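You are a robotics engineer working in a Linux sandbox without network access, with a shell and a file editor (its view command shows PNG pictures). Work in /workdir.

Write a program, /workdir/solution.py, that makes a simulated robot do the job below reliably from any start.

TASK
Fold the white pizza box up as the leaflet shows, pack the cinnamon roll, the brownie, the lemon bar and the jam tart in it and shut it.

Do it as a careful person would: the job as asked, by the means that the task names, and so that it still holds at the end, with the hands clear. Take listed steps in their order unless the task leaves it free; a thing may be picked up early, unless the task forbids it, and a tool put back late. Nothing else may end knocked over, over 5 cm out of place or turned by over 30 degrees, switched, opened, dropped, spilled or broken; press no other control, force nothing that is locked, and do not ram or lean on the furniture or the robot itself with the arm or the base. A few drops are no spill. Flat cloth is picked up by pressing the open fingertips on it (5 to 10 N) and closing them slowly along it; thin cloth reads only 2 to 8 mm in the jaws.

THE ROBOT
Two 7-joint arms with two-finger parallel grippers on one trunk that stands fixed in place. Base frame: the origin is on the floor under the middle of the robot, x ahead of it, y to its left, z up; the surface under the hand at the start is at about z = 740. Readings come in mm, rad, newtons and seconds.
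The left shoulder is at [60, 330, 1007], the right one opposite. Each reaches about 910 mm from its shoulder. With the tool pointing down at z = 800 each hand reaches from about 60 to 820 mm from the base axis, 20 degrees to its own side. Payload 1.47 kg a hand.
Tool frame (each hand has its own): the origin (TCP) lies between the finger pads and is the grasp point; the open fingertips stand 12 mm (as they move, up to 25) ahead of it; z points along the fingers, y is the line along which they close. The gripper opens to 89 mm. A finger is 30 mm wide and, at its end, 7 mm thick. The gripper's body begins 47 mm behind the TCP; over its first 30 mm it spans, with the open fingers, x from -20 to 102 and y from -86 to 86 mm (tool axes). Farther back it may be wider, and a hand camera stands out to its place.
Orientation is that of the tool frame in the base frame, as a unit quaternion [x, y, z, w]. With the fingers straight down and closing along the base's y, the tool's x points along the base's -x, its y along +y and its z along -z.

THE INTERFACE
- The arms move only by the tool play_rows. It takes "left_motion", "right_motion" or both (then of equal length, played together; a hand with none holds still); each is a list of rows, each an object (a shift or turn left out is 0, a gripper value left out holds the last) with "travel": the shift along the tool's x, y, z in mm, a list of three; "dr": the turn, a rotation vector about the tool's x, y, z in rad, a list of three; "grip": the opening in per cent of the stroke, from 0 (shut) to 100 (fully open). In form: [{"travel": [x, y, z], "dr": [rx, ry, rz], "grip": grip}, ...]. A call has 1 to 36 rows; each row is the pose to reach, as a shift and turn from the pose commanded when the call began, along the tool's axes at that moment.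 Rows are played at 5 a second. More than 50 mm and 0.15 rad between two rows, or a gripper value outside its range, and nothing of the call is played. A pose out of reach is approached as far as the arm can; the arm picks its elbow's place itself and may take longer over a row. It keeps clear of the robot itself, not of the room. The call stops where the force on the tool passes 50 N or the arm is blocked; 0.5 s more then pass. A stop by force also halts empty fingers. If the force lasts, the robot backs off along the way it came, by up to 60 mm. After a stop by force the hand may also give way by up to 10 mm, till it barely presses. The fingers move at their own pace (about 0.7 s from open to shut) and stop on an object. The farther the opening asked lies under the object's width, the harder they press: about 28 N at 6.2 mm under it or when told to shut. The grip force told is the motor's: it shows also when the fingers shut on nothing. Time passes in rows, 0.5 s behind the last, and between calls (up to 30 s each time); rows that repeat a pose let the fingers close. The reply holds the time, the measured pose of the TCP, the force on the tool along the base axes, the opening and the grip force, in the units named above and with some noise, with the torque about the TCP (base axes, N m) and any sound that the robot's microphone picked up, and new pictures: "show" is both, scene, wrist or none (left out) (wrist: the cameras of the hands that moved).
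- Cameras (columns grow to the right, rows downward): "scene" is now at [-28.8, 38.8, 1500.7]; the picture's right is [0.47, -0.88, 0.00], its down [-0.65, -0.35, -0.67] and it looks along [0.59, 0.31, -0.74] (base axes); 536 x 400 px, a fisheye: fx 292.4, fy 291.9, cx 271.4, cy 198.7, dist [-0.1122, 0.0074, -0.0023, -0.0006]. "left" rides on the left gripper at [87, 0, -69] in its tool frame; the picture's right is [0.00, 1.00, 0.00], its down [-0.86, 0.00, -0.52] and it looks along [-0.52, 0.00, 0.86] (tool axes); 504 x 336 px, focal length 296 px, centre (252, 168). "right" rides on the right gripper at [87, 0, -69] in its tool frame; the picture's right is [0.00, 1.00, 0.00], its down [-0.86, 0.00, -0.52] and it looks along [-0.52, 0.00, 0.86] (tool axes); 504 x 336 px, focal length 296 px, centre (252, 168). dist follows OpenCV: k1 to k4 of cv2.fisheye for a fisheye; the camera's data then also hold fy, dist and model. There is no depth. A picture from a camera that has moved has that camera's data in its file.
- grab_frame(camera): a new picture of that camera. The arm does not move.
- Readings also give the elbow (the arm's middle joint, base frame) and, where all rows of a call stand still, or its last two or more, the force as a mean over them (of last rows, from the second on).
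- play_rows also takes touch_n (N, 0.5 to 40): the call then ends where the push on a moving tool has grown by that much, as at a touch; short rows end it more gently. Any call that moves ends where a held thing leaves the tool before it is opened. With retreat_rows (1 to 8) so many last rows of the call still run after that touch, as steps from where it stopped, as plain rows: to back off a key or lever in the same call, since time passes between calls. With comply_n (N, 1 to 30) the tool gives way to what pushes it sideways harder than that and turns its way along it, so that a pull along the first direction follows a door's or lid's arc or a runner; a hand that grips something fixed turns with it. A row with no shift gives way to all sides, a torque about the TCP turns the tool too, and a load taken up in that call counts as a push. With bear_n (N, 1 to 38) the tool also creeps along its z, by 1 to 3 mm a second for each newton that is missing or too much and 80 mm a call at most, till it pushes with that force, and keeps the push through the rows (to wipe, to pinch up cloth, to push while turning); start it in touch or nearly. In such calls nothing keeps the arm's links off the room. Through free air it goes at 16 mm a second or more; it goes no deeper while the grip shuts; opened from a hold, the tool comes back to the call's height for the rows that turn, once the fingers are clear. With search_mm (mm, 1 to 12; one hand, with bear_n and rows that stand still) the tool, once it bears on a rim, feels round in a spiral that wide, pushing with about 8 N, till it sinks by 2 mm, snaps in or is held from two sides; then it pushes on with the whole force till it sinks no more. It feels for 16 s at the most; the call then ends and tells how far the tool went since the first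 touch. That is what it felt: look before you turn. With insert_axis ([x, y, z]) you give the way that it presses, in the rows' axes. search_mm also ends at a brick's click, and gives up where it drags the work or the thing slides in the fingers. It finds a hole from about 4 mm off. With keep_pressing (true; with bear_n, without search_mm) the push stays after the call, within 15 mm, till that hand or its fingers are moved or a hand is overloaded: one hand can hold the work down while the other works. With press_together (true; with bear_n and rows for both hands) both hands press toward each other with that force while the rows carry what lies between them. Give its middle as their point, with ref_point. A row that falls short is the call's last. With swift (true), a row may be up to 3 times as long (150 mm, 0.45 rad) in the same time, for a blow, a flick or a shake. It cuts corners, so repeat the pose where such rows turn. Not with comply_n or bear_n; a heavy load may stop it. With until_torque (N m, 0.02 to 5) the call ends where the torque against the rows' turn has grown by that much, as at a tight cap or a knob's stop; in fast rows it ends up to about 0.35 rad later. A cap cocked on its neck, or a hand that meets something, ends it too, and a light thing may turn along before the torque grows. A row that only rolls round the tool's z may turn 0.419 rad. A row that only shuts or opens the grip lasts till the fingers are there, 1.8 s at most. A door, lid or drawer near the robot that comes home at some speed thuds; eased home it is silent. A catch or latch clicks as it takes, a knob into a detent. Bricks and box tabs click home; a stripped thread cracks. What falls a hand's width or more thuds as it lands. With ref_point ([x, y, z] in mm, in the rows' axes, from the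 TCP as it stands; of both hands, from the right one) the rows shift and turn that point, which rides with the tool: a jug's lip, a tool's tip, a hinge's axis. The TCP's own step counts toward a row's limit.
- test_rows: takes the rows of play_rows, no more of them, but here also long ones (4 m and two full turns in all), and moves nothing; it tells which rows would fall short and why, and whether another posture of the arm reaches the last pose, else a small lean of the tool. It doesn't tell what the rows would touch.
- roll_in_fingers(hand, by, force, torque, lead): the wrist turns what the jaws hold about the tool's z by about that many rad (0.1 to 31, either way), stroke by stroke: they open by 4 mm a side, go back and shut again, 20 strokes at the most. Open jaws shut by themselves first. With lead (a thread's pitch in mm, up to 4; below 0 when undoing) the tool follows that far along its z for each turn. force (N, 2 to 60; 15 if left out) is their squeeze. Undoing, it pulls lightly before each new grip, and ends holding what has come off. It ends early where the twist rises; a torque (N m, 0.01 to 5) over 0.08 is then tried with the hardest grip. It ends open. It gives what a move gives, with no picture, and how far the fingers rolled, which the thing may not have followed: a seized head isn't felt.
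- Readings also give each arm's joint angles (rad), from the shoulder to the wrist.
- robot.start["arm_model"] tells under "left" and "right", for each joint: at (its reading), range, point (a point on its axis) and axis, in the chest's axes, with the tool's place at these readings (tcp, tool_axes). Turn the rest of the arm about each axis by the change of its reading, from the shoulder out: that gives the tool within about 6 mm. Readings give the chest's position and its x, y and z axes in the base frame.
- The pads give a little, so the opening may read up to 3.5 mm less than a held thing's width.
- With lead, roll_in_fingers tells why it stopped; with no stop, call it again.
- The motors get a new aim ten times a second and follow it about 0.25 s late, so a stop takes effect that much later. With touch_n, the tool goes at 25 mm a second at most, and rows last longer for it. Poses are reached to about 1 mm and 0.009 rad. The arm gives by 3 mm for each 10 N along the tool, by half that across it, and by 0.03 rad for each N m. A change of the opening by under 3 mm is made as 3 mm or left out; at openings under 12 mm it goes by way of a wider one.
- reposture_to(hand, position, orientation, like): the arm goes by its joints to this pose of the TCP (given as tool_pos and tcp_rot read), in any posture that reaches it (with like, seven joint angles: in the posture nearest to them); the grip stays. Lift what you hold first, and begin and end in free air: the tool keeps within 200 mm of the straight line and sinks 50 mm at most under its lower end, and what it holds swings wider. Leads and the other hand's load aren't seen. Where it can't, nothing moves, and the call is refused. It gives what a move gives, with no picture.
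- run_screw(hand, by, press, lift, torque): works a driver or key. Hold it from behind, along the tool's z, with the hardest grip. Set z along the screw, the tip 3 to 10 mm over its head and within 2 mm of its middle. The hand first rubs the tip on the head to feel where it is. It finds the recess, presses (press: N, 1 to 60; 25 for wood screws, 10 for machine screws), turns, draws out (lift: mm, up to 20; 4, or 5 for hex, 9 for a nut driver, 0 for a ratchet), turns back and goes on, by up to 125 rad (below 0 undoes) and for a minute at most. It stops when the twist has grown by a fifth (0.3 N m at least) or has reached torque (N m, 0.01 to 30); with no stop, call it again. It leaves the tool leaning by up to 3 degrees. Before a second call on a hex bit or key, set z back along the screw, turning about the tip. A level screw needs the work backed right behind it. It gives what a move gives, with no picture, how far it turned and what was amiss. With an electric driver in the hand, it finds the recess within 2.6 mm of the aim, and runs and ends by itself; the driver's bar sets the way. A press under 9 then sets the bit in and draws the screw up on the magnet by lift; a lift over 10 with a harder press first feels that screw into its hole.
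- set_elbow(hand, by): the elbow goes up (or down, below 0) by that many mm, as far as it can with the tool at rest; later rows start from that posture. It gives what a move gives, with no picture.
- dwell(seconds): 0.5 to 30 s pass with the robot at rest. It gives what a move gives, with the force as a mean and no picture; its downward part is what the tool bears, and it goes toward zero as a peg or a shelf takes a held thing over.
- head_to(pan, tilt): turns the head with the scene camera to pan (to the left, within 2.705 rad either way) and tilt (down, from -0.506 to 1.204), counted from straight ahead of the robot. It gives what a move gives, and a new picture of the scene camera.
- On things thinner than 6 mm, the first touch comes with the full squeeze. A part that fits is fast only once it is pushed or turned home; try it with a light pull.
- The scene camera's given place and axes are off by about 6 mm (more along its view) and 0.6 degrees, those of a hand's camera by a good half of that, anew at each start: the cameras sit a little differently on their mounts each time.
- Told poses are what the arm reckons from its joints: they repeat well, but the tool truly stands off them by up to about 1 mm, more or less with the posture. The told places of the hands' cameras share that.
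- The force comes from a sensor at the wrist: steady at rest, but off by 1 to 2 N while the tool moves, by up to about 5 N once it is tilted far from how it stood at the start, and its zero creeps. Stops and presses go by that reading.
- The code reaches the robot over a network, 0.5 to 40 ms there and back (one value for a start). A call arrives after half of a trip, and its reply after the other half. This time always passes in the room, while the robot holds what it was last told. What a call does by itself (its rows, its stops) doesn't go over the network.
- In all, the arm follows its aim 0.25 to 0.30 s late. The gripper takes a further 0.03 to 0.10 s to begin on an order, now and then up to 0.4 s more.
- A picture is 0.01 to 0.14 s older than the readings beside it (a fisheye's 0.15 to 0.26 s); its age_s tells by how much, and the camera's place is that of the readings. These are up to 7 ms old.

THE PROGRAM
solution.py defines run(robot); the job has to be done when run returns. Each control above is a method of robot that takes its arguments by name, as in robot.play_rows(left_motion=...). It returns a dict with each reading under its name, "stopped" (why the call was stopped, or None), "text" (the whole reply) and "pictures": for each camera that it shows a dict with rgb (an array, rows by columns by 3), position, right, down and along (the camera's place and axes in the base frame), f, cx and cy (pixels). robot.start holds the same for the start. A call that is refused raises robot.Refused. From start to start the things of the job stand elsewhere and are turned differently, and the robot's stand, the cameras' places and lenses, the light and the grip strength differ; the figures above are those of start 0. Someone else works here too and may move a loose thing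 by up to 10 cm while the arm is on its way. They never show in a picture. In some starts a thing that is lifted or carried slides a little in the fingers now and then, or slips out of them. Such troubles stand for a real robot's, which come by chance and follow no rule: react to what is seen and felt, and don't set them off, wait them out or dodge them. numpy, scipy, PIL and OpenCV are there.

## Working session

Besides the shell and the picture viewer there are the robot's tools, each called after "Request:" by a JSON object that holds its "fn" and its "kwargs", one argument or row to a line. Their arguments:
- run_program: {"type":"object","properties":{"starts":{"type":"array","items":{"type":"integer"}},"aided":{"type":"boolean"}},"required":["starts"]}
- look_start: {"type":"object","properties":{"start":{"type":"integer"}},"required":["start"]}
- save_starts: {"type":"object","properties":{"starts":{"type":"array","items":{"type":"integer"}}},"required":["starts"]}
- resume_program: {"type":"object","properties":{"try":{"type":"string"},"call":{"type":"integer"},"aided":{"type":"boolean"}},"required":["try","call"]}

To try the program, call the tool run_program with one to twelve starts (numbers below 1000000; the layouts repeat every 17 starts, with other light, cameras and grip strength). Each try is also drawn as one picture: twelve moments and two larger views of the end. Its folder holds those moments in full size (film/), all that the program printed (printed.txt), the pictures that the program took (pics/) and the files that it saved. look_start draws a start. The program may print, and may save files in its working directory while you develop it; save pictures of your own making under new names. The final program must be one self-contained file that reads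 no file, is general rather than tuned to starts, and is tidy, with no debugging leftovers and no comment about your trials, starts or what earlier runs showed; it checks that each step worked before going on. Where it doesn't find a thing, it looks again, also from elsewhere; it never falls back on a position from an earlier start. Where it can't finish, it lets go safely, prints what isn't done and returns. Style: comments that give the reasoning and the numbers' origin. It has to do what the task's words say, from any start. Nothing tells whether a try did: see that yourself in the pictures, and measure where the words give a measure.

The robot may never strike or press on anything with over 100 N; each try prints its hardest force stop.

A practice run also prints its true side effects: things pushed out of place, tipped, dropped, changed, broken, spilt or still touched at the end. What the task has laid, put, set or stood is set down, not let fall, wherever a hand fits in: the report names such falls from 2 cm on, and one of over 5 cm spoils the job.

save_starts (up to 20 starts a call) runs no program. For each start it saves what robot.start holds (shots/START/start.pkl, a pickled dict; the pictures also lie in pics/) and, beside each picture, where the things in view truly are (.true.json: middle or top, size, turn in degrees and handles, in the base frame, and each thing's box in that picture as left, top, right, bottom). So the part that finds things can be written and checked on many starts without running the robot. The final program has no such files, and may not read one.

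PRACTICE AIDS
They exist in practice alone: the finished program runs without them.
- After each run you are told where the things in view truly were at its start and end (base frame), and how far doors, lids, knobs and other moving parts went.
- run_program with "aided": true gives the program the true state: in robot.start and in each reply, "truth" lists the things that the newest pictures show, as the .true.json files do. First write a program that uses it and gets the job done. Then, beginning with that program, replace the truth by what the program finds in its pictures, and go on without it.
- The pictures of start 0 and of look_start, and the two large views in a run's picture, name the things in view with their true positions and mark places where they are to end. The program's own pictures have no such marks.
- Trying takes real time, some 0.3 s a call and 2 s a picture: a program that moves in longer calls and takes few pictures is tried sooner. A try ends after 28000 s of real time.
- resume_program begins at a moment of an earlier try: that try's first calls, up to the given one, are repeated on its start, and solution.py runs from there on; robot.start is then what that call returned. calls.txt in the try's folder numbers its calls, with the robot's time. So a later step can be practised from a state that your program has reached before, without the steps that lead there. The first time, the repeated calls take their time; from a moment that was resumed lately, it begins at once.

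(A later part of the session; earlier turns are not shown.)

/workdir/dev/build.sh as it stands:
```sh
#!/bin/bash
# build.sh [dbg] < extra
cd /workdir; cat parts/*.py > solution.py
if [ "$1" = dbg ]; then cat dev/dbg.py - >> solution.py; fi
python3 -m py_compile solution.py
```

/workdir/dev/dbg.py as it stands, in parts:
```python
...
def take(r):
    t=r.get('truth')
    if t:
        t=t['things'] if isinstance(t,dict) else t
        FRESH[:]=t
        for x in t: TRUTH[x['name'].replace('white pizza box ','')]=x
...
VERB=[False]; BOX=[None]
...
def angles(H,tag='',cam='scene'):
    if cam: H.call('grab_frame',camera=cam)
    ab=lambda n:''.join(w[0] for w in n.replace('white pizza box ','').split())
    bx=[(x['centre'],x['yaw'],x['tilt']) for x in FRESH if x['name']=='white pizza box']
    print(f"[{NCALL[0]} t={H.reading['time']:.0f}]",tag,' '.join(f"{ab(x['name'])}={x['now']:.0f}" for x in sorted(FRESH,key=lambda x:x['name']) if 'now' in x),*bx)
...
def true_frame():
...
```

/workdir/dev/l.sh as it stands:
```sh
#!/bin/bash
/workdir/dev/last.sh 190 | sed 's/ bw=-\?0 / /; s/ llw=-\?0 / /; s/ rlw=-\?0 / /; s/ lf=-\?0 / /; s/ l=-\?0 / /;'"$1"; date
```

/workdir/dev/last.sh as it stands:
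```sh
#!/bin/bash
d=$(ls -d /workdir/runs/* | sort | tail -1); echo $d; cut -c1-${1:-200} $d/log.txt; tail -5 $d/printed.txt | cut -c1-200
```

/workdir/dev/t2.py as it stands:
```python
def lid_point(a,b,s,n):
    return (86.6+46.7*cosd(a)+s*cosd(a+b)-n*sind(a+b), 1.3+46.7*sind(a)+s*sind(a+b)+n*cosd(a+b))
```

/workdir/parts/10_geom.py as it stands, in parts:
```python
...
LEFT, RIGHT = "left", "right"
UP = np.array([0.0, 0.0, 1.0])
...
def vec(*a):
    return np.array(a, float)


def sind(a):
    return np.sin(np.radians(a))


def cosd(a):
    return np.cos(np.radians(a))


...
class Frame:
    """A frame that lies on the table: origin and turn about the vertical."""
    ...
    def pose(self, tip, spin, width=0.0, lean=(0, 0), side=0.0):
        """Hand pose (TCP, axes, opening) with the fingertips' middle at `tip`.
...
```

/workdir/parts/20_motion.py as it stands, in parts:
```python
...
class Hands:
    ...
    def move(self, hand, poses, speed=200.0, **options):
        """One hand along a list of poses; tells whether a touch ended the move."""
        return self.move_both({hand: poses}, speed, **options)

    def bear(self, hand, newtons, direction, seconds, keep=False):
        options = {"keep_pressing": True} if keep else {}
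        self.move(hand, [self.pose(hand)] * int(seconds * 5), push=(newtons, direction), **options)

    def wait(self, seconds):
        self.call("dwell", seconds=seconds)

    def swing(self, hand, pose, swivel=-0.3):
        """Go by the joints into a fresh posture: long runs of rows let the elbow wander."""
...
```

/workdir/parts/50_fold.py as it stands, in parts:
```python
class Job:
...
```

Request:
{"fn": "resume_program", "kwargs": {
  "try": "runs/028_start2",
  "call": 174,
  "aided": true
}}

```text
start 2: the program ran to its end; ended at 374 s after 48 calls; force stops 0; side effects: none; picture: runs/030_start2/film.png
truly, at the start (base frame, mm): white pizza box middle [435.0, 121.0, 741.0], turned 8.0 degrees; cinnamon roll middle [687.0, -223.0, 758.0], turned -152.0 degrees; white pizza box inside top [434.0, 122.0, 743.0], turned 8.0 degrees; brownie middle [582.0, -182.0, 755.0], turned -147.0 degrees; lemon bar middle [646.0, -148.0, 755.0], turned -156.0 degrees; jam tart middle [623.0, -257.0, 754.0], turned -152.0 degrees; white pizza box front wall middle [450.0, 12.0, 741.0], turned to -0.0 degrees (shut 90.0, open 0.0); white pizza box right side middle [539.0, 135.0, 741.0], turned to 0.0 degrees (shut 90.0, open 0.0); white pizza box wall top middle [453.0, -15.0, 741.0], turned to -0.0 degrees (shut 90.0, open 0.0); white pizza box right front ear middle [554.0, 24.0, 741.0], turned to -0.0 degrees (shut 90.0, open 0.0); white pizza box left side middle [330.0, 106.0, 741.0], turned to 0.0 degrees (shut 90.0, open 0.0); white pizza box inner wall middle [457.0, -41.0, 741.0], turned to 0.0 degrees (shut 90.0, open 0.0); white pizza box left front ear middle [346.0, -5.0, 741.0], turned to -0.0 degrees (shut 90.0, open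 0.0); white pizza box back wall middle [420.0, 230.0, 741.0], turned to -0.0 degrees (shut 90.0, open 0.0); white pizza box right back ear middle [524.0, 244.0, 741.0], turned to 0.0 degrees (shut 90.0, open 0.0); white pizza box left back ear middle [316.0, 215.0, 741.0], turned to 0.0 degrees (shut 90.0, open 0.0)
truly, at the end (base frame, mm): white pizza box middle [446.0, -71.0, 741.0], turned 3.0 degrees; white pizza box inside top [446.0, -69.0, 743.0], turned 3.0 degrees; brownie middle [582.0, -182.0, 755.0], turned -147.0 degrees; white pizza box lid flap middle [437.0, 138.0, 893.0], turned to 103.5 degrees (shut 90.0, open 0.0); white pizza box left back ear middle [387.0, 14.0, 765.0], turned to 81.3 degrees (shut 90.0, open 0.0); white pizza box right back ear middle [498.0, 19.0, 765.0], turned to 79.6 degrees (shut 90.0, open 0.0); white pizza box back wall middle [441.0, 38.0, 747.0], turned to 14.5 degrees (shut 90.0, open 0.0); white pizza box lid middle [438.0, 108.0, 820.0], turned to 40.0 degrees (shut 90.0, open 0.0); white pizza box left lid wing middle [364.0, 92.0, 833.0], turned to 96.2 degrees (shut 90.0, open 0.0); white pizza box right lid wing middle [516.0, 99.0, 833.0], turned to 90.2 degrees (shut 90.0, open 0.0); white pizza box left side middle [365.0, -75.0, 765.0], turned to 89.2 degrees (shut 90.0, open 0.0); white pizza box right side middle [528.0, -67.0, 765.0], turned to 88.8 degrees (shut 90.0, open 0.0); white pizza box wall top middle [450.0, -154.0, 789.0], turned to 84.6 degrees (shut 90.0, open 0.0); white pizza box inner wall middle [450.0, -151.0, 766.0], turned to 94.5 degrees (shut 90.0, open 0.0); baking tin middle [635.0, -203.0, 744.0], turned -152.0 degrees; leaflet middle [720.0, 259.0, 873.0], turned -77.0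 degrees
truly, parts that move: white pizza box front wall turns from 90 (shut) to 0 (open) degrees: -0 at the start, -0 to -0 on the way, -0 at the end; white pizza box right side turns from 90 (shut) to 0 (open) degrees: 0 at the start, 0 to 89 on the way, 88.8 at the end; white pizza box wall top turns from 90 (shut) to 0 (open) degrees: -0 at the start, -0 to 84.6 on the way, 84.6 at the end; white pizza box right front ear turns from 90 (shut) to 0 (open) degrees: -0 at the start, -0 to -0 on the way, -0 at the end; white pizza box left side turns from 90 (shut) to 0 (open) degrees: 0 at the start, 0 to 91 on the way, 89.2 at the end; white pizza box inner wall turns from 90 (shut) to 0 (open) degrees: 0 at the start, 0 to 94.5 on the way, 94.5 at the end; white pizza box left front ear turns from 90 (shut) to 0 (open) degrees: -0 at the start, -0 to -0 on the way, -0 at the end; white pizza box back wall turns from 90 (shut) to 0 (open) degrees: -0 at the start, -0 to 77.6 on the way, 14.5 at the end
```

```bash
cd /workdir; dev/l.sh 's/ lbe=81//; s/ rbe=80//; s/ ls=89//; s/ rs=89//; s/ wt=85//; s/ iw=94//; s/ fw=89//; s/ rfe=90//'
```

```text
/workdir/runs/030_start2
     1 run:375 t=294 gap 101 r tip [ -0.4 100.  109. ] F [-0.  -0.3  0. ] w 24.0 g 0 
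     2 run:375 t=297 gap 284 r tip [-81.6 -41.9 100. ] F [-0.  -0.1  0.4] w 24.0 g 0 q [ 1.2  0.1 -0.3  2.3  0.6  0.5  2. ] 
     3 run:375 t=298 gap 274 r tip [-80.9 -42.2  24.1] F [-0.1 -0.1  0.2] w 24.0 g 0 
     4 run:376 t=299 gap 273 r tip [-80.9 -42.5  24.5] F [ 0.2 -0.2  0.6] w 3.1 g 25 
     5 run:378 t=303 gap 265 l tip [ 75.4 213.5  92.1] F [-0.2  0.3 -0.1] w 36.4 g 0 q [-0.2  0.4 -0.3  2.1  0.9  1.3 -2.5] 
     6 run:379 t=305 gap 262 l tip [ 75.7 213.5  20.1] F [ 0.2  0.1 -0.3] w 25.6 g 0 
     7 run:380 t=306 gap 262 l tip [ 75.7 213.9  20.2] F [ 0.6  0.7 -0.1] w 2.9 g 25 
[7 t=306] gripped llw=96 ls=90 lf=103 rlw=90 ([438.0, 137.0, 742.0], 3.0, 0)
     8 run:381 t=310 gap 30 l tip [ 76.9  77.2 130.5] F [2.2 3.2 1.1] w 2.9 g 24 r tip [-81.5 -44.8  24.2] F [-1.5 -2.9  2.2] w 3.1 g 25 
     9 run:381 t=318 gap 30 l tip [ 76.6  76.4 130.5] F [2.  2.6 0.8] w 2.9 g 25 r tip [-81.7 -44.8  24.2] F [-1.6 -3.1  2.7] w 3.1 g 25 
[9 t=318] raised bw=78 lbe=89 llw=96 ls=91 l=10 lf=103 rbe=88 rlw=90 ([438.0, 135.0, 742.0], 3.0, 0)
     10 run:382 t=320 gap 143 l tip [ 75.8 144.8 116.2] F [ 1.5  1.7 -0.1] w 2.9 g 25 r tip [-82.  -43.4  24. ] F [-1.9 -2.6  1.1] w 2.9 g 25 
[10 t=320] back bw=51 lbe=87 llw=96 ls=90 l=4 lf=103 rbe=86 rlw=90 ([437.0, 136.0, 742.0], 3.0, 0)
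     11 run:383 t=320 gap 142 l tip [ 75.5 145.2 115.8] F [ 0.1 -0.  -0.4] w 25.9 g 0 
     12 run:384 t=323 gap 178 l tip [ 76.1 145.  235.8] F [ 0.3 -0.  -0.7] w 25.9 g 0 
[12 t=323] free bw=33 lbe=86 llw=96 ls=90 l=7 lf=103 rbe=83 rlw=90 ([438.0, 137.0, 742.0], 3.0, 0)
     13 run:387 t=326 gap 272 l tip [  0.  329.  259.2] F [ 0.2  0.1 -0.3] w 25.9 g 0 q [-0.1 -0.1 -0.6  2.   0.5  1.6  0.9] 
     14 run:388 t=328 gap 272 l tip [  4.1 247.2 110.7] F [ 2.2 13.1 12.9] w 0.0 g 22 r tip [-80.9 -47.6  23.8] F [-1.8 -8.2  2.5] w 3.1 g 25 
     15 run:389 t=332 gap 153 l tip [  4.7 105.5  71.3] F [-0.6 10.5 15.6] w 0.0 g 22 r tip [-81.4 -45.3  23.8] F [-1.1 -5.7  0.7] w 3.1 g 26 
[15 t=332] 90 bw=42 lbe=89 llw=96 ls=90 l=75 lf=103 rbe=91 rlw=90 ([439.0, 133.0, 741.0], 2.0, 0)
     16 run:390 t=333 gap 124 l tip [ 3.5 87.  80.5] F [2.7 7.1 3.8] w 0.0 g 22 r tip [-82.  -46.5  23.7] F [-1.8 -6.6  0.2] w 3.1 g 25 
[16 t=333] 115 bw=61 lbe=122 llw=96 ls=90 l=65 lf=103 rbe=130 rlw=90 ([439.0, 132.0, 741.0], 2.0, 0)
     17 run:391 t=335 gap 117 r tip [-81.7 -42.   24.4] F [-0.3 -0.3  0. ] w 24.0 g 0 
     18 run:392 t=337 gap 201 r tip [ -59.2 -140.6   89.3] F [-0.4 -0.4 -0.1] w 0.0 g 23 
     19 run:393 t=341 gap 160 r tip [  0.2 -93.6  20.1] F [-0.  -0.3  0.2] w 0.0 g 23 
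[19 t=341] stop bw=22 lbe=83 llw=96 ls=90 l=40 lf=103 rlw=90 ([439.0, 22.0, 741.0], 2.0, 0)
     20 run:394 t=343 gap 134 l tip [ 0.  59.2 76.5] F [ 0.1  0.5 -0.1] w 0.0 g 21 
[20 t=343] 55 bw=22 lbe=83 llw=96 ls=90 l=45 lf=103 rlw=90 ([441.0, -4.0, 741.0], 2.0, 0)
     21 run:396 t=344 gap 114 l tip [ 0.  42.  73.3] F [ 0.3  0.3 -0.2] w 0.0 g 21 
[21 t=344] 65 bw=22 lbe=83 llw=96 ls=90 l=46 lf=103 rlw=90 ([443.0, -21.0, 741.0], 2.0, 0)
     22 run:396 t=346 gap 97 l tip [ 0.1 27.9 65.1] F [0.4 0.4 0. ] w 0.0 g 21 
[22 t=346] 75 bw=22 lbe=83 llw=96 ls=90 l=46 lf=103 rlw=90 ([444.0, -35.0, 741.0], 2.0, 0)
     23 run:396 t=347 gap 84 l tip [-0.2 18.8 56. ] F [0.3 0.3 0.1] w 0.0 g 21 
[23 t=347] 83 bw=18 llw=96 ls=90 l=46 lf=107 rlw=90 ([444.0, -57.0, 741.0], 2.0, 0)
     24 run:396 t=348 gap 74 l tip [ 0.3 10.9 47.9] F [0.6 1.4 1.4] w 0.0 g 21 
[24 t=348] 89 bw=11 llw=96 ls=90 l=51 lf=110 rlw=90 ([445.0, -71.0, 741.0], 2.0, 0)
     25 run:397 t=350 gap 36 l tip [  1.2 -35.8  50.7] F [-1.8  1.7  6.7] w 0.0 g 21 
[25 t=350] slid llw=96 ls=90 l=80 lf=123 rlw=90 ([445.0, -71.0, 742.0], 2.0, 0)
     26 run:398 t=353 gap 30 l tip [  3.5 -37.7  40.7] F [-0.2  1.3  5.6] w 0.0 g 21 
     27 run:398 t=361 gap 30 l tip [  3.4 -37.8  40.5] F [-0.3  1.2  5.5] w 0.0 g 21 
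[27 t=361] pressed bw=1 llw=96 ls=90 l=80 lf=168 rlw=90 ([445.0, -72.0, 743.0], 2.0, 1)
     28 run:399 t=363 gap 41 l tip [  1.8 -36.3  62.7] F [ 0.3 -0.  -0.5] w 0.0 g 21 
[28 t=363] 25up bw=21 lbe=82 llw=96 ls=90 l=59 lf=167 rlw=90 ([444.0, -65.0, 743.0], 2.0, 1)
     29 run:400 t=366 gap 149 l tip [  6.   43.5 192.2] F [ 0.1 -0.2 -0.2] w 0.0 g 21 
[29 t=366] off bw=14 llw=96 l=40 lf=104 rlw=90 ([446.0, -71.0, 741.0], 3.0, 0)
     30 run:401 t=369 gap 159 r tip [  -1.8 -133.5  100.7] F [ 0.4 -0.3  0. ] w 0.0 g 22 
     31 run:401 t=374 gap 159 
[31 t=374] off bw=14 llw=96 l=40 lf=104 rlw=90 ([446.0, -71.0, 741.0], 3.0, 0)
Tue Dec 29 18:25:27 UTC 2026
```

```bash
cd /workdir; (cat dev/t2.py; cat <<'E'
def run(robot):
    take(robot.start); J=Job(robot); H=J.hands; VERB[0]=True
    def loc(cam='scene'):
        angles(H,cam=cam); J.box=BOX[0]=true_frame() or J.box; return J.box
    B=J.box=BOX[0]=Frame(438,137,740,3); H.asked[RIGHT]=0
    R=lambda z: B.pose((-35,-87.9-6*cosd(25),z-6*sind(25)),-270,0,(0,-25))
    H.move(RIGHT,[B.pose((0,100,110),-180,0,(0,-10))]); H.swing(RIGHT,R(100)); H.move(RIGHT,[R(53)])
    shift=B.axes@vec(-2,-2,0)
    H.move(RIGHT,[H.pose(RIGHT,shift*min(k/5,1)) for k in range(9)],push=(15,-UP),keep_pressing=True)
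    wing=lambda a,w,n=19,b=0: B.pose((75.5,*lid_point(a,b,80,n)),90,w,(0,42-a-b))
    H.swing(LEFT,wing(0,26,90))
    H.move(LEFT,[wing(0,26)],100)
    H.move(LEFT,[H.pose(LEFT,width=0)]*4); angles(H,'gripped')
    H.move(LEFT,[wing(a,0) for a in range(10,81,10)],100); H.wait(3); angles(H,'raised')
    H.move(LEFT,[wing(a,0) for a in (65,55,45)],100); angles(H,'back')
    H.move(LEFT,[H.pose(LEFT,width=26)]*2)
    H.move(LEFT,[wing(45,26,70),H.pose(LEFT,(0,0,120))]); angles(H,'free')
    tip=lambda v,z,lean: B.pose((0,v+6*cosd(lean),z-6*sind(lean)),180,0,(0,lean))
    blade=lambda a,b,lean,s,n=-1.3: tip(*lid_point(a,b,s,n),lean)
    H.swing(LEFT,tip(330,220,30))
    H.move(LEFT,[blade(12,0,45,200),blade(14,0,45,148)])
    H.move(LEFT,[blade(a,0,45,s) for a,s in ((25,146),(35,144),(45,142),(55,140),(65,137),(75,130),(88,120))],80); angles(H,'88')
    H.move(LEFT,[tip(89,110,48),tip(88.5,60,48),tip(87.5,42,48)],50); angles(H,'wall')
    H.wait(6)
    H.move(LEFT,[blade(90,5,45,15),blade(91,15,40,25),blade(91,30,32,30)],40); angles(H,'30')
    H.move(LEFT,[blade(91,45,25,34),blade(91,60,18,39)],30); angles(H,'60')
    for b in (70,78,85,90):
        H.move(LEFT,[blade(91,b,12,39+(b-60)*.8)],30); angles(H,f'{b}')
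    H.move(LEFT,[blade(91,90,8,135)],30); angles(H,'slid')
    H.bear(LEFT,12,-UP,2); H.wait(8); angles(H,'pressed')
    H.move(LEFT,[H.pose(LEFT,(0,0,25))],20); angles(H,'25up')
    H.move(LEFT,[H.pose(LEFT,(0,80,130))],60); angles(H,'off')
    H.move(RIGHT,[H.pose(RIGHT,(0,0,8)),H.pose(RIGHT,(0,-40,80))],60); H.wait(5); angles(H,'off')
E
) | dev/build.sh dbg
```

```text
(no output)
```

Request:
{"fn": "resume_program", "kwargs": {
  "try": "runs/028_start2",
  "call": 174,
  "aided": true
}}

```text
start 2: the program crashed; ended at 332 s after 21 calls; force stops 1, the hardest at 52 N; side effects: bakebox front is still touched; bakebox lid is still touched; picture: runs/031_start2/film.png
truly, at the start (base frame, mm): white pizza box middle [435.0, 121.0, 741.0], turned 8.0 degrees; cinnamon roll middle [687.0, -223.0, 758.0], turned -152.0 degrees; white pizza box inside top [434.0, 122.0, 743.0], turned 8.0 degrees; brownie middle [582.0, -182.0, 755.0], turned -147.0 degrees; lemon bar middle [646.0, -148.0, 755.0], turned -156.0 degrees; jam tart middle [623.0, -257.0, 754.0], turned -152.0 degrees; white pizza box front wall middle [450.0, 12.0, 741.0], turned to -0.0 degrees (shut 90.0, open 0.0); white pizza box right side middle [539.0, 135.0, 741.0], turned to 0.0 degrees (shut 90.0, open 0.0); white pizza box wall top middle [453.0, -15.0, 741.0], turned to -0.0 degrees (shut 90.0, open 0.0); white pizza box right front ear middle [554.0, 24.0, 741.0], turned to -0.0 degrees (shut 90.0, open 0.0); white pizza box left side middle [330.0, 106.0, 741.0], turned to 0.0 degrees (shut 90.0, open 0.0); white pizza box inner wall middle [457.0, -41.0, 741.0], turned to 0.0 degrees (shut 90.0, open 0.0); white pizza box left front ear middle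 [346.0, -5.0, 741.0], turned to -0.0 degrees (shut 90.0, open 0.0); white pizza box back wall middle [420.0, 230.0, 741.0], turned to -0.0 degrees (shut 90.0, open 0.0); white pizza box right back ear middle [524.0, 244.0, 741.0], turned to 0.0 degrees (shut 90.0, open 0.0); white pizza box left back ear middle [316.0, 215.0, 741.0], turned to 0.0 degrees (shut 90.0, open 0.0)
truly, at the end (base frame, mm): white pizza box middle [439.0, 137.0, 742.0], turned 2.0 degrees; white pizza box inside top [439.0, 138.0, 743.0], turned 2.0 degrees; white pizza box wall top middle [442.0, 53.0, 789.0], turned to 85.2 degrees (shut 90.0, open 0.0); white pizza box front wall middle [442.0, 50.0, 765.0], turned to 89.4 degrees (shut 90.0, open 0.0); white pizza box lid middle [436.0, 218.0, 849.0], turned to 70.0 degrees (shut 90.0, open 0.0); white pizza box back wall middle [435.0, 239.0, 759.0], turned to 47.3 degrees (shut 90.0, open 0.0); white pizza box right back ear middle [491.0, 224.0, 765.0], turned to 85.7 degrees (shut 90.0, open 0.0); white pizza box left back ear middle [380.0, 220.0, 765.0], turned to 85.7 degrees (shut 90.0, open 0.0); white pizza box right lid wing middle [513.0, 203.0, 843.0], turned to 90.5 degrees (shut 90.0, open 0.0); white pizza box left lid wing middle [362.0, 197.0, 843.0], turned to 96.2 degrees (shut 90.0, open 0.0); white pizza box left side middle [357.0, 134.0, 765.0], turned to 89.0 degrees (shut 90.0, open 0.0); white pizza box lid flap middle [438.0, 166.0, 909.0], turned to 103.0 degrees (shut 90.0, open 0.0); white pizza box right side middle [521.0, 139.0, 765.0], turned to 88.9 degrees (shut 90.0, open 0.0); leaflet middle [720.0, 259.0, 873.0], turned -77.0 degrees
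truly, parts that move: white pizza box front wall turns from 90 (shut) to 0 (open) degrees: -0 at the start, -0 to 89.4 on the way, 89.4 at the end; white pizza box right side turns from 90 (shut) to 0 (open) degrees: 0 at the start, 0 to 89 on the way, 88.9 at the end; white pizza box wall top turns from 90 (shut) to 0 (open) degrees: -0 at the start, -0 to 85.2 on the way, 85.2 at the end; white pizza box right front ear turns from 90 (shut) to 0 (open) degrees: -0 at the start, -0 to -0 on the way, -0 at the end; white pizza box left side turns from 90 (shut) to 0 (open) degrees: 0 at the start, 0 to 89 on the way, 89 at the end; white pizza box inner wall turns from 90 (shut) to 0 (open) degrees: 0 at the start, 0 to 0 on the way, 0 at the end; white pizza box left front ear turns from 90 (shut) to 0 (open) degrees: -0 at the start, -0 to -0 on the way, -0 at the end; white pizza box back wall turns from 90 (shut) to 0 (open) degrees: -0 at the start, -0.1 to 48.1 on the way, 47.3 at the end
Traceback (most recent call last):
  File "solution.py", line 391, in run
    H.move(LEFT,[tip(89,110,48),tip(88.5,60,48),tip(87.5,42,48)],50); angles(H,'wall')
    ~~~~~~^^^^^^^^^^^^^^^^^^^^^^^^^^^^^^^^^^^^^^^^^^^^^^^^^^^^^^^^^^
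  File "solution.py", line 190, in move
    return self.move_both({hand: poses}, speed, **options)
           ~~~~~~~~~~~~~~^^^^^^^^^^^^^^^^^^^^^^^^^^^^^^^^^
  File "solution.py", line 184, in move_both
    raise Trouble(stopped)
<run_path>.Trouble: stopped in row 14 (left hand): the force on the tool passed its limit at 52 N (the readings are from after the stop); the commanded pose is now the measured one
```

```bash
cd /workdir; dev/l.sh 's/ lbe=81//; s/ rbe=80//; s/ ls=89//; s/ rs=89//; s/ wt=85//; s/ iw=94//; s/ fw=89//; s/ rfe=90//'
```

```text
/workdir/runs/031_start2
     1 run:375 t=294 gap 112 r tip [ -0.8 100.1 109.4] F [-0.3 -0.3 -0.2] w 0.0 g 23 
     2 run:375 t=296 gap 339 r tip [-34.9 -93.5  97.3] F [-0.2 -0.3 -0.1] w 0.0 g 23 q [ 1.   0.1 -0.3  2.3  0.8  0.6  1.6] 
     3 run:375 t=297 gap 336 r tip [-35.9 -93.2  50.9] F [-0.  -0.3  0.1] w 0.0 g 23 
     4 run:377 t=300 gap 337 r tip [-35.3 -92.2  46.9] F [-2.3 -0.5 14. ] w 0.0 g 22 
     5 run:379 t=303 gap 304 l tip [ 76.1 213.8  91.4] F [-0.1  0.6  0.1] w 36.4 g 0 q [-0.2  0.3 -0.3  2.1  0.8  1.2 -2.4] r tip [-35.2 -92.3  46.8] F [-2.6 -1.2 15.3] w 0.0 g 22 q [ 1.   0
     6 run:380 t=305 gap 300 l tip [ 74.9 213.1  20.4] F [0.1 0.3 0.1] w 25.9 g 0 r tip [-35.2 -92.3  46.8] F [-2.7 -1.2 15.6] w 0.0 g 22 
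     7 run:381 t=307 gap 301 l tip [ 75.7 213.7  21. ] F [ 0.7 -0.1  0.3] w 3.1 g 25 r tip [-35.1 -92.3  46.8] F [-2.9 -1.2 15.5] w 0.0 g 22 
[7 t=307] gripped llw=96 lf=103 rlw=91 ([439.0, 139.0, 742.0], 3.0, 0)
     8 run:382 t=310 gap 72 l tip [ 77.1  97.2 129.3] F [ 4.1  8.  -0.2] w 3.1 g 25 r tip [-34.8 -98.6  46.5] F [-4.5 -9.7 15.8] w 0.0 g 22 
     9 run:382 t=314 gap 68 l tip [ 75.8  91.6 129.2] F [ 1.8  2.1 -1.3] w 2.9 g 25 r tip [-34.8 -95.1  46.5] F [-2.5 -5.2 14. ] w 0.0 g 22 
[9 t=314] raised bw=48 lbe=86 llw=96 l=41 lf=103 rbe=86 rlw=91 ([439.0, 139.0, 749.0], 4.0, 5)
     10 run:383 t=317 gap 175 l tip [ 75.7 162.6 104. ] F [ 0.4 -0.  -0.2] w 2.9 g 25 
[10 t=317] back bw=22 llw=96 l=34 lf=103 rlw=90 ([437.0, 147.0, 745.0], 3.0, 2)
     11 run:384 t=318 gap 175 l tip [ 75.7 162.6 103.7] F [ 0.2 -0.  -0.1] w 25.9 g 0 
     12 run:385 t=320 gap 228 l tip [ 75.2 163.2 223.9] F [ 0.3 -0.  -0.4] w 25.9 g 0 
[12 t=320] free bw=15 llw=96 l=20 lf=103 rlw=90 ([437.0, 144.0, 741.0], 3.0, 0)
     13 run:388 t=321 gap 347 l tip [ -0.1 335.2 216.9] F [ 0.1 -0.1 -0.1] w 25.9 g 0 q [-0.3 -0.1 -0.3  2.1  0.4  1.4 -0.7] 
     14 run:389 t=323 gap 342 l tip [ -0.1 279.9  43.1] F [0.  0.3 0.3] w 0.0 g 21 
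     15 run:390 t=328 gap 178 l tip [ -0.9  97.5 162.7] F [0.2 0.9 0.2] w 0.0 g 22 
[15 t=328] 88 bw=29 lbe=82 llw=96 l=75 lf=103 rbe=82 rlw=90 ([436.0, 144.0, 747.0], 3.0, 4)
     16 run:391 t=332 gap 199 l tip [ 11.  108.6  60.1] F [0.9 2.  0.7] w 0.0 g 0 r tip [ -36.4 -100.7   22. ] F [-0.2 -2.5 -0.4] w 0.0 g 23 STOP
    return self.move_both({hand: poses}, speed, **options)
           ~~~~~~~~~~~~~~^^^^^^^^^^^^^^^^^^^^^^^^^^^^^^^^^
  File "solution.py", line 184, in move_both
    raise Trouble(stopped)
<run_path>.Trouble: stopped in row 14 (left hand): the force on the tool passed its limit at 52 N (the readings are from after the stop); the commanded pose is now the measured one
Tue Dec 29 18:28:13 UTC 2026
```

```bash
cd /workdir; (cat dev/t2.py; cat <<'E'
def run(robot):
    take(robot.start); J=Job(robot); H=J.hands; VERB[0]=True
    def loc(cam='scene'):
        angles(H,cam=cam); J.box=BOX[0]=true_frame() or J.box; return J.box
    B=J.box=BOX[0]=Frame(438,137,740,3); H.asked[RIGHT]=0
    R=lambda z,w: B.pose((-81.4,-42,z),-270,w,(0,-20))
    H.move(RIGHT,[B.pose((0,100,110),-180,24,(0,-10))]); H.swing(RIGHT,R(100,24)); H.move(RIGHT,[R(20,24)])
    H.move(RIGHT,[H.pose(RIGHT,width=0)]*4)
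    wing=lambda a,w,n=19,b=0: B.pose((75.5,*lid_point(a,b,80,n)),90,w,(0,42-a-b))
    H.swing(LEFT,wing(0,26,90))
    H.move(LEFT,[wing(0,26)],100)
    H.move(LEFT,[H.pose(LEFT,width=0)]*4); angles(H,'gripped')
    H.move(LEFT,[wing(a,0) for a in range(10,81,10)],100); H.wait(3); angles(H,'raised')
    H.move(LEFT,[wing(a,0) for a in (65,55,45)],100); angles(H,'back')
    H.move(LEFT,[H.pose(LEFT,width=26)]*2)
    H.move(LEFT,[wing(45,26,70),H.pose(LEFT,(0,0,120))]); angles(H,'free')
    tip=lambda v,z,lean: B.pose((0,v+6*cosd(lean),z-6*sind(lean)),180,0,(0,lean))
    blade=lambda a,b,lean,s,n=-1.3: tip(*lid_point(a,b,s,n),lean)
    H.swing(LEFT,tip(330,220,30))
    H.move(LEFT,[blade(12,0,45,200),blade(14,0,45,148)])
    H.move(LEFT,[blade(a,b,45,s) for a,b,s in ((25,0,146),(35,0,144),(37,10,142),(38,22,138),(40,35,130),(40,48,115))],80); angles(H,'88')
    H.move(LEFT,[blade(40,48,47,60),blade(42,46,47,14)],60); angles(H,'low')
    H.move(LEFT,[blade(55,35,47,12),blade(70,30,45,12),blade(85,28,45,12),blade(95,25,42,12)],30); angles(H,'wall')
    H.wait(7); angles(H,'wall')
    H.move(LEFT,[blade(70,30,45,12),blade(45,30,47,12),blade(40,30,47,12,-12)],30); angles(H,'relaxed')
    H.move(RIGHT,[H.pose(RIGHT,width=24)]*2)
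    H.move(RIGHT,[R(85,24),B.pose((-60,-140,90),-270,0,(0,-25))],120)
    H.move(RIGHT,[B.pose((0,-130,70),-180,0,(0,-25)),B.pose((0,-105,42),-180,0,(0,-40)),B.pose((0,-93,38),-180,0,(0,-40))],120); angles(H,'stop')
    H.move(LEFT,[blade(55,30,47,12),blade(70,28,45,12),blade(85,26,45,12),blade(97,22,42,14)],30); angles(H,'wall')
    H.move(LEFT,[blade(97,35,32,20),blade(97,48,25,25)],30); angles(H,'55')
    for b in (58,66,74,80,85):
        H.move(LEFT,[blade(97,b,15,25+(b-48)*.6)],20); angles(H,f'{b}')
    H.move(LEFT,[blade(90,91,8,135)],30); angles(H,'slid')
    H.bear(LEFT,12,-UP,2); H.wait(8); angles(H,'pressed')
    H.move(LEFT,[H.pose(LEFT,(0,0,25))],20); angles(H,'25up')
    H.move(LEFT,[H.pose(LEFT,(0,80,130))],60); angles(H,'off')
    H.move(RIGHT,[H.pose(RIGHT,(0,-40,80))],60); H.wait(5); angles(H,'off')
E
) | dev/build.sh dbg
```

```text
(no output)
```

Request:
{"fn": "resume_program", "kwargs": {
  "try": "runs/028_start2",
  "call": 174,
  "aided": true
}}

```text
start 2: the program crashed; ended at 355 s after 37 calls; force stops 1, the hardest at 50 N; side effects: bakebox lid is still touched; picture: runs/032_start2/film.png
truly, at the start (base frame, mm): white pizza box middle [435.0, 121.0, 741.0], turned 8.0 degrees; cinnamon roll middle [687.0, -223.0, 758.0], turned -152.0 degrees; white pizza box inside top [434.0, 122.0, 743.0], turned 8.0 degrees; brownie middle [582.0, -182.0, 755.0], turned -147.0 degrees; lemon bar middle [646.0, -148.0, 755.0], turned -156.0 degrees; jam tart middle [623.0, -257.0, 754.0], turned -152.0 degrees; white pizza box front wall middle [450.0, 12.0, 741.0], turned to -0.0 degrees (shut 90.0, open 0.0); white pizza box right side middle [539.0, 135.0, 741.0], turned to 0.0 degrees (shut 90.0, open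 0.0); white pizza box wall top middle [453.0, -15.0, 741.0], turned to -0.0 degrees (shut 90.0, open 0.0); white pizza box right front ear middle [554.0, 24.0, 741.0], turned to -0.0 degrees (shut 90.0, open 0.0); white pizza box left side middle [330.0, 106.0, 741.0], turned to 0.0 degrees (shut 90.0, open 0.0); white pizza box inner wall middle [457.0, -41.0, 741.0], turned to 0.0 degrees (shut 90.0, open 0.0); white pizza box left front ear middle [346.0, -5.0, 741.0], turned to -0.0 degrees (shut 90.0, open 0.0); white pizza box back wall middle [420.0, 230.0, 741.0], turned to -0.0 degrees (shut 90.0, open 0.0); white pizza box right back ear middle [524.0, 244.0, 741.0], turned to 0.0 degrees (shut 90.0, open 0.0); white pizza box left back ear middle [316.0, 215.0, 741.0], turned to 0.0 degrees (shut 90.0, open 0.0)
truly, at the end (base frame, mm): white pizza box middle [439.0, 133.0, 741.0], turned 3.0 degrees; white pizza box inside top [439.0, 135.0, 743.0], turned 3.0 degrees; white pizza box wall top middle [443.0, 49.0, 789.0], turned to 84.4 degrees (shut 90.0, open 0.0); white pizza box front wall middle [443.0, 46.0, 765.0], turned to 89.4 degrees (shut 90.0, open 0.0); white pizza box inner wall middle [443.0, 53.0, 766.0], turned to 94.7 degrees (shut 90.0, open 0.0); white pizza box lid middle [438.0, 152.0, 835.0], turned to 55.0 degrees (shut 90.0, open 0.0); white pizza box back wall middle [435.0, 219.0, 765.0], turned to 90.5 degrees (shut 90.0, open 0.0); white pizza box left back ear middle [380.0, 213.0, 765.0], turned to 90.0 degrees (shut 90.0, open 0.0); white pizza box right back ear middle [490.0, 219.0, 765.0], turned to 90.0 degrees (shut 90.0, open 0.0); white pizza box lid flap middle [442.0, 78.0, 863.0], turned to 102.6 degrees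 (shut 90.0, open 0.0); white pizza box left lid wing middle [364.0, 135.0, 822.0], turned to 96.1 degrees (shut 90.0, open 0.0); white pizza box right lid wing middle [515.0, 143.0, 822.0], turned to 90.7 degrees (shut 90.0, open 0.0); white pizza box left side middle [358.0, 129.0, 765.0], turned to 90.0 degrees (shut 90.0, open 0.0); white pizza box right side middle [521.0, 137.0, 765.0], turned to 89.0 degrees (shut 90.0, open 0.0); leaflet middle [720.0, 259.0, 873.0], turned -77.0 degrees
truly, parts that move: white pizza box front wall turns from 90 (shut) to 0 (open) degrees: -0 at the start, -0 to 89.4 on the way, 89.4 at the end; white pizza box right side turns from 90 (shut) to 0 (open) degrees: 0 at the start, 0 to 89 on the way, 89 at the end; white pizza box wall top turns from 90 (shut) to 0 (open) degrees: -0 at the start, -0 to 84.6 on the way, 84.4 at the end; white pizza box right front ear turns from 90 (shut) to 0 (open) degrees: -0 at the start, -0 to -0 on the way, -0 at the end; white pizza box left side turns from 90 (shut) to 0 (open) degrees: 0 at the start, 0 to 91.2 on the way, 90 at the end; white pizza box inner wall turns from 90 (shut) to 0 (open) degrees: 0 at the start, 0 to 94.7 on the way, 94.7 at the end; white pizza box left front ear turns from 90 (shut) to 0 (open) degrees: -0 at the start, -0 to -0 on the way, -0 at the end; white pizza box back wall turns from 90 (shut) to 0 (open) degrees: -0 at the start, -0 to 91.1 on the way, 90.5 at the end
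Traceback (most recent call last):
  File "solution.py", line 400, in run
    H.move(LEFT,[blade(97,b,15,25+(b-48)*.6)],20); angles(H,f'{b}')
    ~~~~~~^^^^^^^^^^^^^^^^^^^^^^^^^^^^^^^^^^^^^^^
  File "solution.py", line 190, in move
    return self.move_both({hand: poses}, speed, **options)
           ~~~~~~~~~~~~~~^^^^^^^^^^^^^^^^^^^^^^^^^^^^^^^^^
  File "solution.py", line 184, in move_both
    raise Trouble(stopped)
<run_path>.Trouble: stopped in row 3 (left hand): the force on the tool passed its limit at 50 N (the readings are from after the stop); the commanded pose is now the measured one
```

```bash
cd /workdir; dev/l.sh 's/ lbe=81//; s/ rbe=80//; s/ ls=89//; s/ rs=89//; s/ wt=85//; s/ iw=94//; s/ fw=89//; s/ rfe=90//' | tail -n +9
```

```text
[7 t=307] gripped llw=96 ls=90 lf=103 rlw=90 ([438.0, 138.0, 742.0], 3.0, 0)
     8 run:381 t=310 gap 43 l tip [ 75.6  91.5 129.7] F [2.2 2.8 0.2] w 2.9 g 25 r tip [-81.7 -43.7  20.4] F [-2.8 -3.5  1.5] w 3.1 g 25 
     9 run:381 t=314 gap 43 l tip [ 75.5  91.4 129.3] F [1.8 2.8 0.7] w 2.9 g 25 r tip [-81.9 -43.6  20.3] F [-1.7 -2.7  0. ] w 3.1 g 24 
[9 t=314] raised bw=73 lbe=89 llw=96 ls=91 l=9 lf=103 rbe=88 rlw=90 ([438.0, 135.0, 742.0], 3.0, 0)
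     10 run:382 t=316 gap 158 l tip [ 75.6 163.2 104.4] F [1.6 1.8 0.4] w 2.9 g 25 r tip [-81.5 -42.5  20.4] F [-1.2 -2.7  0.1] w 2.9 g 25 
[10 t=316] back bw=42 lbe=86 llw=96 ls=90 l=5 lf=103 rbe=85 rlw=91 ([438.0, 137.0, 742.0], 3.0, 0)
     11 run:383 t=317 gap 158 l tip [ 75.6 163.2 104. ] F [ 0.3  0.1 -0.2] w 25.9 g 0 
     12 run:384 t=319 gap 193 l tip [ 75.4 163.1 224.4] F [ 0.2  0.3 -0.3] w 25.9 g 0 
[12 t=319] free bw=29 lbe=85 llw=96 ls=90 l=6 lf=103 rbe=82 rlw=91 ([438.0, 138.0, 742.0], 3.0, 0)
     13 run:387 t=320 gap 272 l tip [ -0.3 334.5 216.3] F [ 0.   0.2 -0.4] w 25.9 g 0 q [-0.3 -0.1 -0.3  2.1  0.4  1.4 -0.7] 
     14 run:388 t=322 gap 269 l tip [  0.3 281.   42.9] F [ 0.1  0.4 -0.2] w 0.0 g 23 
     15 run:389 t=326 gap 162 l tip [  0.1 131.6 141.9] F [0.4 1.  0.1] w 0.0 g 23 
[15 t=326] 88 bw=64 lbe=88 llw=96 ls=90 l=16 lf=103 rbe=87 rlw=91 ([438.0, 137.0, 742.0], 3.0, 0)
     16 run:390 t=328 gap 166 l tip [  0.5 127.1  41.9] F [0.3 1.1 0.5] w 0.0 g 23 
[16 t=328] low bw=58 lbe=88 llw=96 ls=90 l=14 lf=103 rbe=87 rlw=91 ([438.0, 137.0, 742.0], 3.0, 0)
     17 run:391 t=331 gap 131 l tip [ 0.6 85.  54.6] F [ 1.6  5.8 -0.8] w 0.0 g 22 r tip [-81.2 -44.4  20.5] F [-1.8 -6.   1.3] w 3.1 g 25 
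[17 t=331] wall bw=91 lbe=90 llw=96 ls=90 l=14 lf=103 rbe=90 rlw=91 ([439.0, 134.0, 742.0], 2.0, 0)
     18 run:392 t=338 gap 132 l tip [ 0.6 84.9 54.6] F [ 1.4  5.7 -0.4] w 0.0 g 23 r tip [-81.2 -44.4  20.4] F [-1.4 -5.5  0.9] w 3.1 g 26 
[18 t=338] wall bw=91 lbe=90 llw=96 ls=90 l=14 lf=103 rbe=90 rlw=91 ([439.0, 134.0, 742.0], 2.0, 0)
     19 run:393 t=342 gap 179 l tip [ -0.2 142.2  33.9] F [0.  0.6 0. ] w 0.0 g 23 
[19 t=342] relaxed bw=54 lbe=87 llw=96 ls=90 l=10 lf=103 rbe=86 rlw=91 ([438.0, 137.0, 742.0], 3.0, 0)
     20 run:394 t=343 gap 175 r tip [-81.2 -42.2  20. ] F [-0.1 -0.4  0.2] w 24.0 g 0 
     21 run:395 t=345 gap 273 r tip [ -59.9 -139.5   90.1] F [-0.  -0.3 -0.1] w 0.0 g 23 
     22 run:396 t=349 gap 216 r tip [ -0.  -93.2  37.6] F [-0.2 -1.1  0.1] w 0.0 g 23 
[22 t=349] stop bw=53 lbe=87 llw=96 ls=90 l=10 lf=103 rbe=86 rlw=91 ([438.0, 135.0, 742.0], 3.0, 0)
     23 run:397 t=352 gap 159 l tip [ 0.9 82.3 57. ] F [0.5 5.9 0.4] w 0.0 g 23 r tip [  0.7 -96.   37.6] F [-0.7 -5.3  0.5] w 0.0 g 23 
[23 t=352] wall bw=91 lbe=90 llw=96 ls=90 l=13 lf=103 rbe=90 rlw=91 ([438.0, 132.0, 744.0], 3.0, 2)
     24 run:398 t=354 gap 153 l tip [ 1.1 73.9 61.3] F [ 0.2 14.3  2. ] w 0.0 g 23 r tip [   2.  -101.6   37.6] F [ -1.1 -13.    1.7] w 0.0 g 22 
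[24 t=354] 55 bw=91 lbe=101 llw=96 ls=90 l=25 lf=103 rbe=101 rlw=91 ([439.0, 127.0, 746.0], 4.0, 3)
     25 run:400 t=355 gap 134 l tip [ 0.7 65.4 63.8] F [0.9 1.  2.2] w 0.0 g 0 STOP
    return self.move_both({hand: poses}, speed, **options)
           ~~~~~~~~~~~~~~^^^^^^^^^^^^^^^^^^^^^^^^^^^^^^^^^
  File "solution.py", line 184, in move_both
    raise Trouble(stopped)
<run_path>.Trouble: stopped in row 3 (left hand): the force on the tool passed its limit at 50 N (the readings are from after the stop); the commanded pose is now the measured one
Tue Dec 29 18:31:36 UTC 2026
```

```bash
cd /workdir; tail -8 runs/032_start2/calls.txt; (cat dev/t2.py; cat <<'E'
def run(robot):
    take(robot.start); J=Job(robot); H=J.hands; VERB[0]=True
    B=J.box=BOX[0]=Frame(438,135,740,3); H.asked[RIGHT]=0; H.asked[LEFT]=0
    tip=lambda v,z,lean: B.pose((0,v+6*cosd(lean),z-6*sind(lean)),180,0,(0,lean))
    blade=lambda a,b,lean,s,n=-1.3: tip(*lid_point(a,b,s,n),lean)
    H.move(LEFT,[blade(50,8,55,70,-12)],80)
    H.move(LEFT,[blade(60,10,55,66),blade(75,14,50,58),blade(90,18,42,50)],30); angles(H,'wall')
    H.move(LEFT,[blade(92,30,32,46),blade(92,42,25,44)],30); angles(H,'42')
    for b,s in ((55,50),(65,57),(74,64),(80,72),(85,80),(90,88)):
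        H.move(LEFT,[blade(90,b,12,s)],20); angles(H,f'{b}')
    H.move(LEFT,[blade(90,91,8,135)],30); angles(H,'slid')
    H.bear(LEFT,12,-UP,2); H.wait(8); angles(H,'pressed')
    H.move(LEFT,[H.pose(LEFT,(0,0,25))],20); angles(H,'25up')
    H.move(LEFT,[H.pose(LEFT,(0,80,130))],60); angles(H,'off')
    H.move(RIGHT,[H.pose(RIGHT,(0,-40,80))],60); H.wait(5); angles(H,'off')
E
) | dev/build.sh dbg
```

```text
204 345.0 s play_rows
205 349.0 s play_rows
206 349.0 s grab_frame
207 352.4 s play_rows
208 352.4 s grab_frame
209 353.8 s play_rows
210 353.8 s grab_frame
211 355.2 s play_rows
```

Request:
{"fn": "resume_program", "kwargs": {
  "try": "runs/032_start2",
  "call": 206,
  "aided": true
}}

```text
start 2: the program ran to its end; ended at 390 s after 29 calls; force stops 0; side effects: none; picture: runs/033_start2/film.png
truly, at the start (base frame, mm): white pizza box middle [435.0, 121.0, 741.0], turned 8.0 degrees; cinnamon roll middle [687.0, -223.0, 758.0], turned -152.0 degrees; white pizza box inside top [434.0, 122.0, 743.0], turned 8.0 degrees; brownie middle [582.0, -182.0, 755.0], turned -147.0 degrees; lemon bar middle [646.0, -148.0, 755.0], turned -156.0 degrees; jam tart middle [623.0, -257.0, 754.0], turned -152.0 degrees; white pizza box front wall middle [450.0, 12.0, 741.0], turned to -0.0 degrees (shut 90.0, open 0.0); white pizza box right side middle [539.0, 135.0, 741.0], turned to 0.0 degrees (shut 90.0, open 0.0); white pizza box wall top middle [453.0, -15.0, 741.0], turned to -0.0 degrees (shut 90.0, open 0.0); white pizza box right front ear middle [554.0, 24.0, 741.0], turned to -0.0 degrees (shut 90.0, open 0.0); white pizza box left side middle [330.0, 106.0, 741.0], turned to 0.0 degrees (shut 90.0, open 0.0); white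 pizza box inner wall middle [457.0, -41.0, 741.0], turned to 0.0 degrees (shut 90.0, open 0.0); white pizza box left front ear middle [346.0, -5.0, 741.0], turned to -0.0 degrees (shut 90.0, open 0.0); white pizza box back wall middle [420.0, 230.0, 741.0], turned to -0.0 degrees (shut 90.0, open 0.0); white pizza box right back ear middle [524.0, 244.0, 741.0], turned to 0.0 degrees (shut 90.0, open 0.0); white pizza box left back ear middle [316.0, 215.0, 741.0], turned to 0.0 degrees (shut 90.0, open 0.0)
truly, at the end (base frame, mm): white pizza box middle [438.0, 136.0, 741.0], turned 3.0 degrees; white pizza box inside top [438.0, 137.0, 743.0], turned 3.0 degrees; brownie middle [582.0, -182.0, 755.0], turned -147.0 degrees; jam tart middle [623.0, -257.0, 754.0], turned -152.0 degrees; white pizza box lid flap middle [436.0, 177.0, 921.0], turned to 102.7 degrees (shut 90.0, open 0.0); white pizza box wall top middle [443.0, 52.0, 789.0], turned to 84.6 degrees (shut 90.0, open 0.0); white pizza box lid middle [434.0, 221.0, 855.0], turned to 57.7 degrees (shut 90.0, open 0.0); white pizza box front wall middle [443.0, 49.0, 765.0], turned to 89.4 degrees (shut 90.0, open 0.0); white pizza box inner wall middle [442.0, 56.0, 766.0], turned to 94.5 degrees (shut 90.0, open 0.0); white pizza box right lid wing middle [512.0, 207.0, 852.0], turned to 90.7 degrees (shut 90.0, open 0.0); white pizza box left lid wing middle [360.0, 199.0, 852.0], turned to 96.2 degrees (shut 90.0, open 0.0); white pizza box left side middle [357.0, 131.0, 765.0], turned to 90.1 degrees (shut 90.0, open 0.0); white pizza box right side middle [520.0, 140.0, 765.0], turned to 89.5 degrees (shut 90.0, open 0.0); white pizza box right back ear middle [489.0, 223.0, 765.0], turned to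 86.8 degrees (shut 90.0, open 0.0); white pizza box left back ear middle [379.0, 217.0, 765.0], turned to 87.2 degrees (shut 90.0, open 0.0); white pizza box back wall middle [433.0, 236.0, 760.0], turned to 53.1 degrees (shut 90.0, open 0.0)
truly, parts that move: white pizza box front wall turns from 90 (shut) to 0 (open) degrees: -0 at the start, -0 to 89.4 on the way, 89.4 at the end; white pizza box right side turns from 90 (shut) to 0 (open) degrees: 0 at the start, 0 to 89.5 on the way, 89.5 at the end; white pizza box wall top turns from 90 (shut) to 0 (open) degrees: -0 at the start, -0 to 84.6 on the way, 84.6 at the end; white pizza box right front ear turns from 90 (shut) to 0 (open) degrees: -0 at the start, -0 to -0 on the way, -0 at the end; white pizza box left side turns from 90 (shut) to 0 (open) degrees: 0 at the start, 0 to 91.2 on the way, 90.1 at the end; white pizza box inner wall turns from 90 (shut) to 0 (open) degrees: 0 at the start, 0 to 94.5 on the way, 94.5 at the end; white pizza box left front ear turns from 90 (shut) to 0 (open) degrees: -0 at the start, -0 to -0 on the way, -0 at the end; white pizza box back wall turns from 90 (shut) to 0 (open) degrees: -0 at the start, -0 to 90.6 on the way, 53.1 at the end
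```

```bash
cd /workdir; dev/l.sh 's/ lbe=81//; s/ rbe=80//; s/ ls=89//; s/ rs=89//; s/ wt=85//; s/ iw=94//; s/ fw=89//; s/ rfe=90//'
```

```text
/workdir/runs/033_start2
     1 run:374 t=350 gap 246 l tip [ -0.3 167.5  85.6] F [ 0.1  0.4 -0.1] w 0.0 g 23 
     2 run:375 t=355 gap 157 l tip [ 0.2 76.8 92. ] F [-0.   1.2  0.3] w 0.0 g 22 
[2 t=355] wall bw=90 lbe=90 llw=96 ls=90 l=16 lf=103 rbe=90 rlw=91 ([438.0, 135.0, 742.0], 3.0, 0)
     3 run:376 t=356 gap 134 l tip [ 0.5 61.  78.8] F [1.1 1.7 2.4] w 0.0 g 23 r tip [ -0.3 -91.7  38. ] F [-0.1 -2.7  0.1] w 0.0 g 23 
[3 t=356] 42 bw=90 lbe=90 llw=96 ls=90 l=43 lf=103 rbe=90 rlw=91 ([438.0, 134.0, 741.0], 3.0, 0)
     4 run:378 t=358 gap 110 l tip [ 0.1 52.7 76.2] F [-0.3  2.5  0.9] w 0.0 g 23 r tip [  0.5 -91.3  37.9] F [ 0.1 -2.9 -0.1] w 0.0 g 23 
[4 t=358] 55 bw=91 lbe=90 llw=96 ls=90 l=54 lf=103 rbe=90 rlw=91 ([438.0, 135.0, 741.0], 3.0, 0)
     5 run:378 t=359 gap 98 l tip [ 0.1 41.1 72.2] F [0.3 1.4 0.9] w 0.0 g 22 
[5 t=359] 65 bw=90 lbe=90 llw=96 ls=90 l=64 lf=103 rbe=90 rlw=91 ([438.0, 135.0, 741.0], 3.0, 0)
     6 run:378 t=360 gap 87 l tip [ 0.3 31.  65.9] F [0.1 1.3 1.2] w 0.0 g 23 
[6 t=360] 74 bw=90 lbe=90 llw=96 ls=90 l=74 lf=103 rbe=90 rlw=91 ([438.0, 135.0, 741.0], 3.0, 0)
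     7 run:378 t=361 gap 77 l tip [ 0.1 20.9 60.4] F [0.6 1.1 1.3] w 0.0 g 23 
[7 t=361] 80 bw=90 lbe=90 llw=96 ls=90 l=81 lf=103 rbe=90 rlw=91 ([438.0, 135.0, 741.0], 3.0, 0)
     8 run:378 t=362 gap 67 l tip [-0.3 12.8 55.1] F [0.  0.9 0.9] w 0.0 g 22 
[8 t=362] 85 bw=90 lbe=90 llw=96 ls=90 l=86 lf=103 rbe=90 rlw=91 ([438.0, 135.0, 741.0], 3.0, 0)
     9 run:378 t=364 gap 58 l tip [ 0.6  4.6 48.4] F [0.4 0.8 1.5] w 0.0 g 23 
[9 t=364] 90 bw=90 lbe=90 llw=96 ls=90 l=91 lf=103 rbe=90 rlw=91 ([438.0, 135.0, 741.0], 3.0, 0)
     10 run:379 t=366 gap 6 l tip [ -0.1 -42.5  45.8] F [0.2 0.4 0.1] w 0.0 g 23 
[10 t=366] slid bw=90 lbe=90 llw=96 ls=90 l=92 lf=103 rbe=90 rlw=91 ([438.0, 135.0, 741.0], 3.0, 0)
     11 run:380 t=368 gap 5 l tip [  0.6 -43.1  43.7] F [-4.2  1.7 12.3] w 0.0 g 23 
     12 run:380 t=377 gap 5 l tip [  0.7 -43.1  43.7] F [-4.   1.6 12.1] w 0.0 g 23 
[12 t=377] pressed bw=90 lbe=90 llw=96 ls=90 l=92 lf=104 rbe=90 rlw=91 ([438.0, 135.0, 741.0], 3.0, 0)
     13 run:381 t=379 gap 12 l tip [ -0.2 -42.4  63.8] F [0.1 0.2 0.2] w 0.0 g 22 
[13 t=379] 25up bw=87 lbe=89 llw=96 ls=90 l=87 lf=103 rbe=89 rlw=91 ([438.0, 136.0, 741.0], 3.0, 0)
     14 run:382 t=382 gap 138 l tip [  4.1  37.2 193.1] F [ 0.4 -0.   0. ] w 0.0 g 23 
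[14 t=382] off bw=53 lbe=87 llw=96 ls=90 l=58 lf=103 rbe=87 rlw=91 rs=90 ([438.0, 136.0, 741.0], 3.0, 0)
     15 run:383 t=384 gap 141 r tip [  -2.  -131.9  117.7] F [-0.1  0.  -0.1] w 0.0 g 23 
     16 run:383 t=390 gap 141 
[16 t=390] off bw=53 lbe=87 llw=96 ls=90 l=58 lf=103 rbe=87 rlw=91 rs=90 ([438.0, 136.0, 741.0], 3.0, 0)
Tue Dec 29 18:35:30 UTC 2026
```

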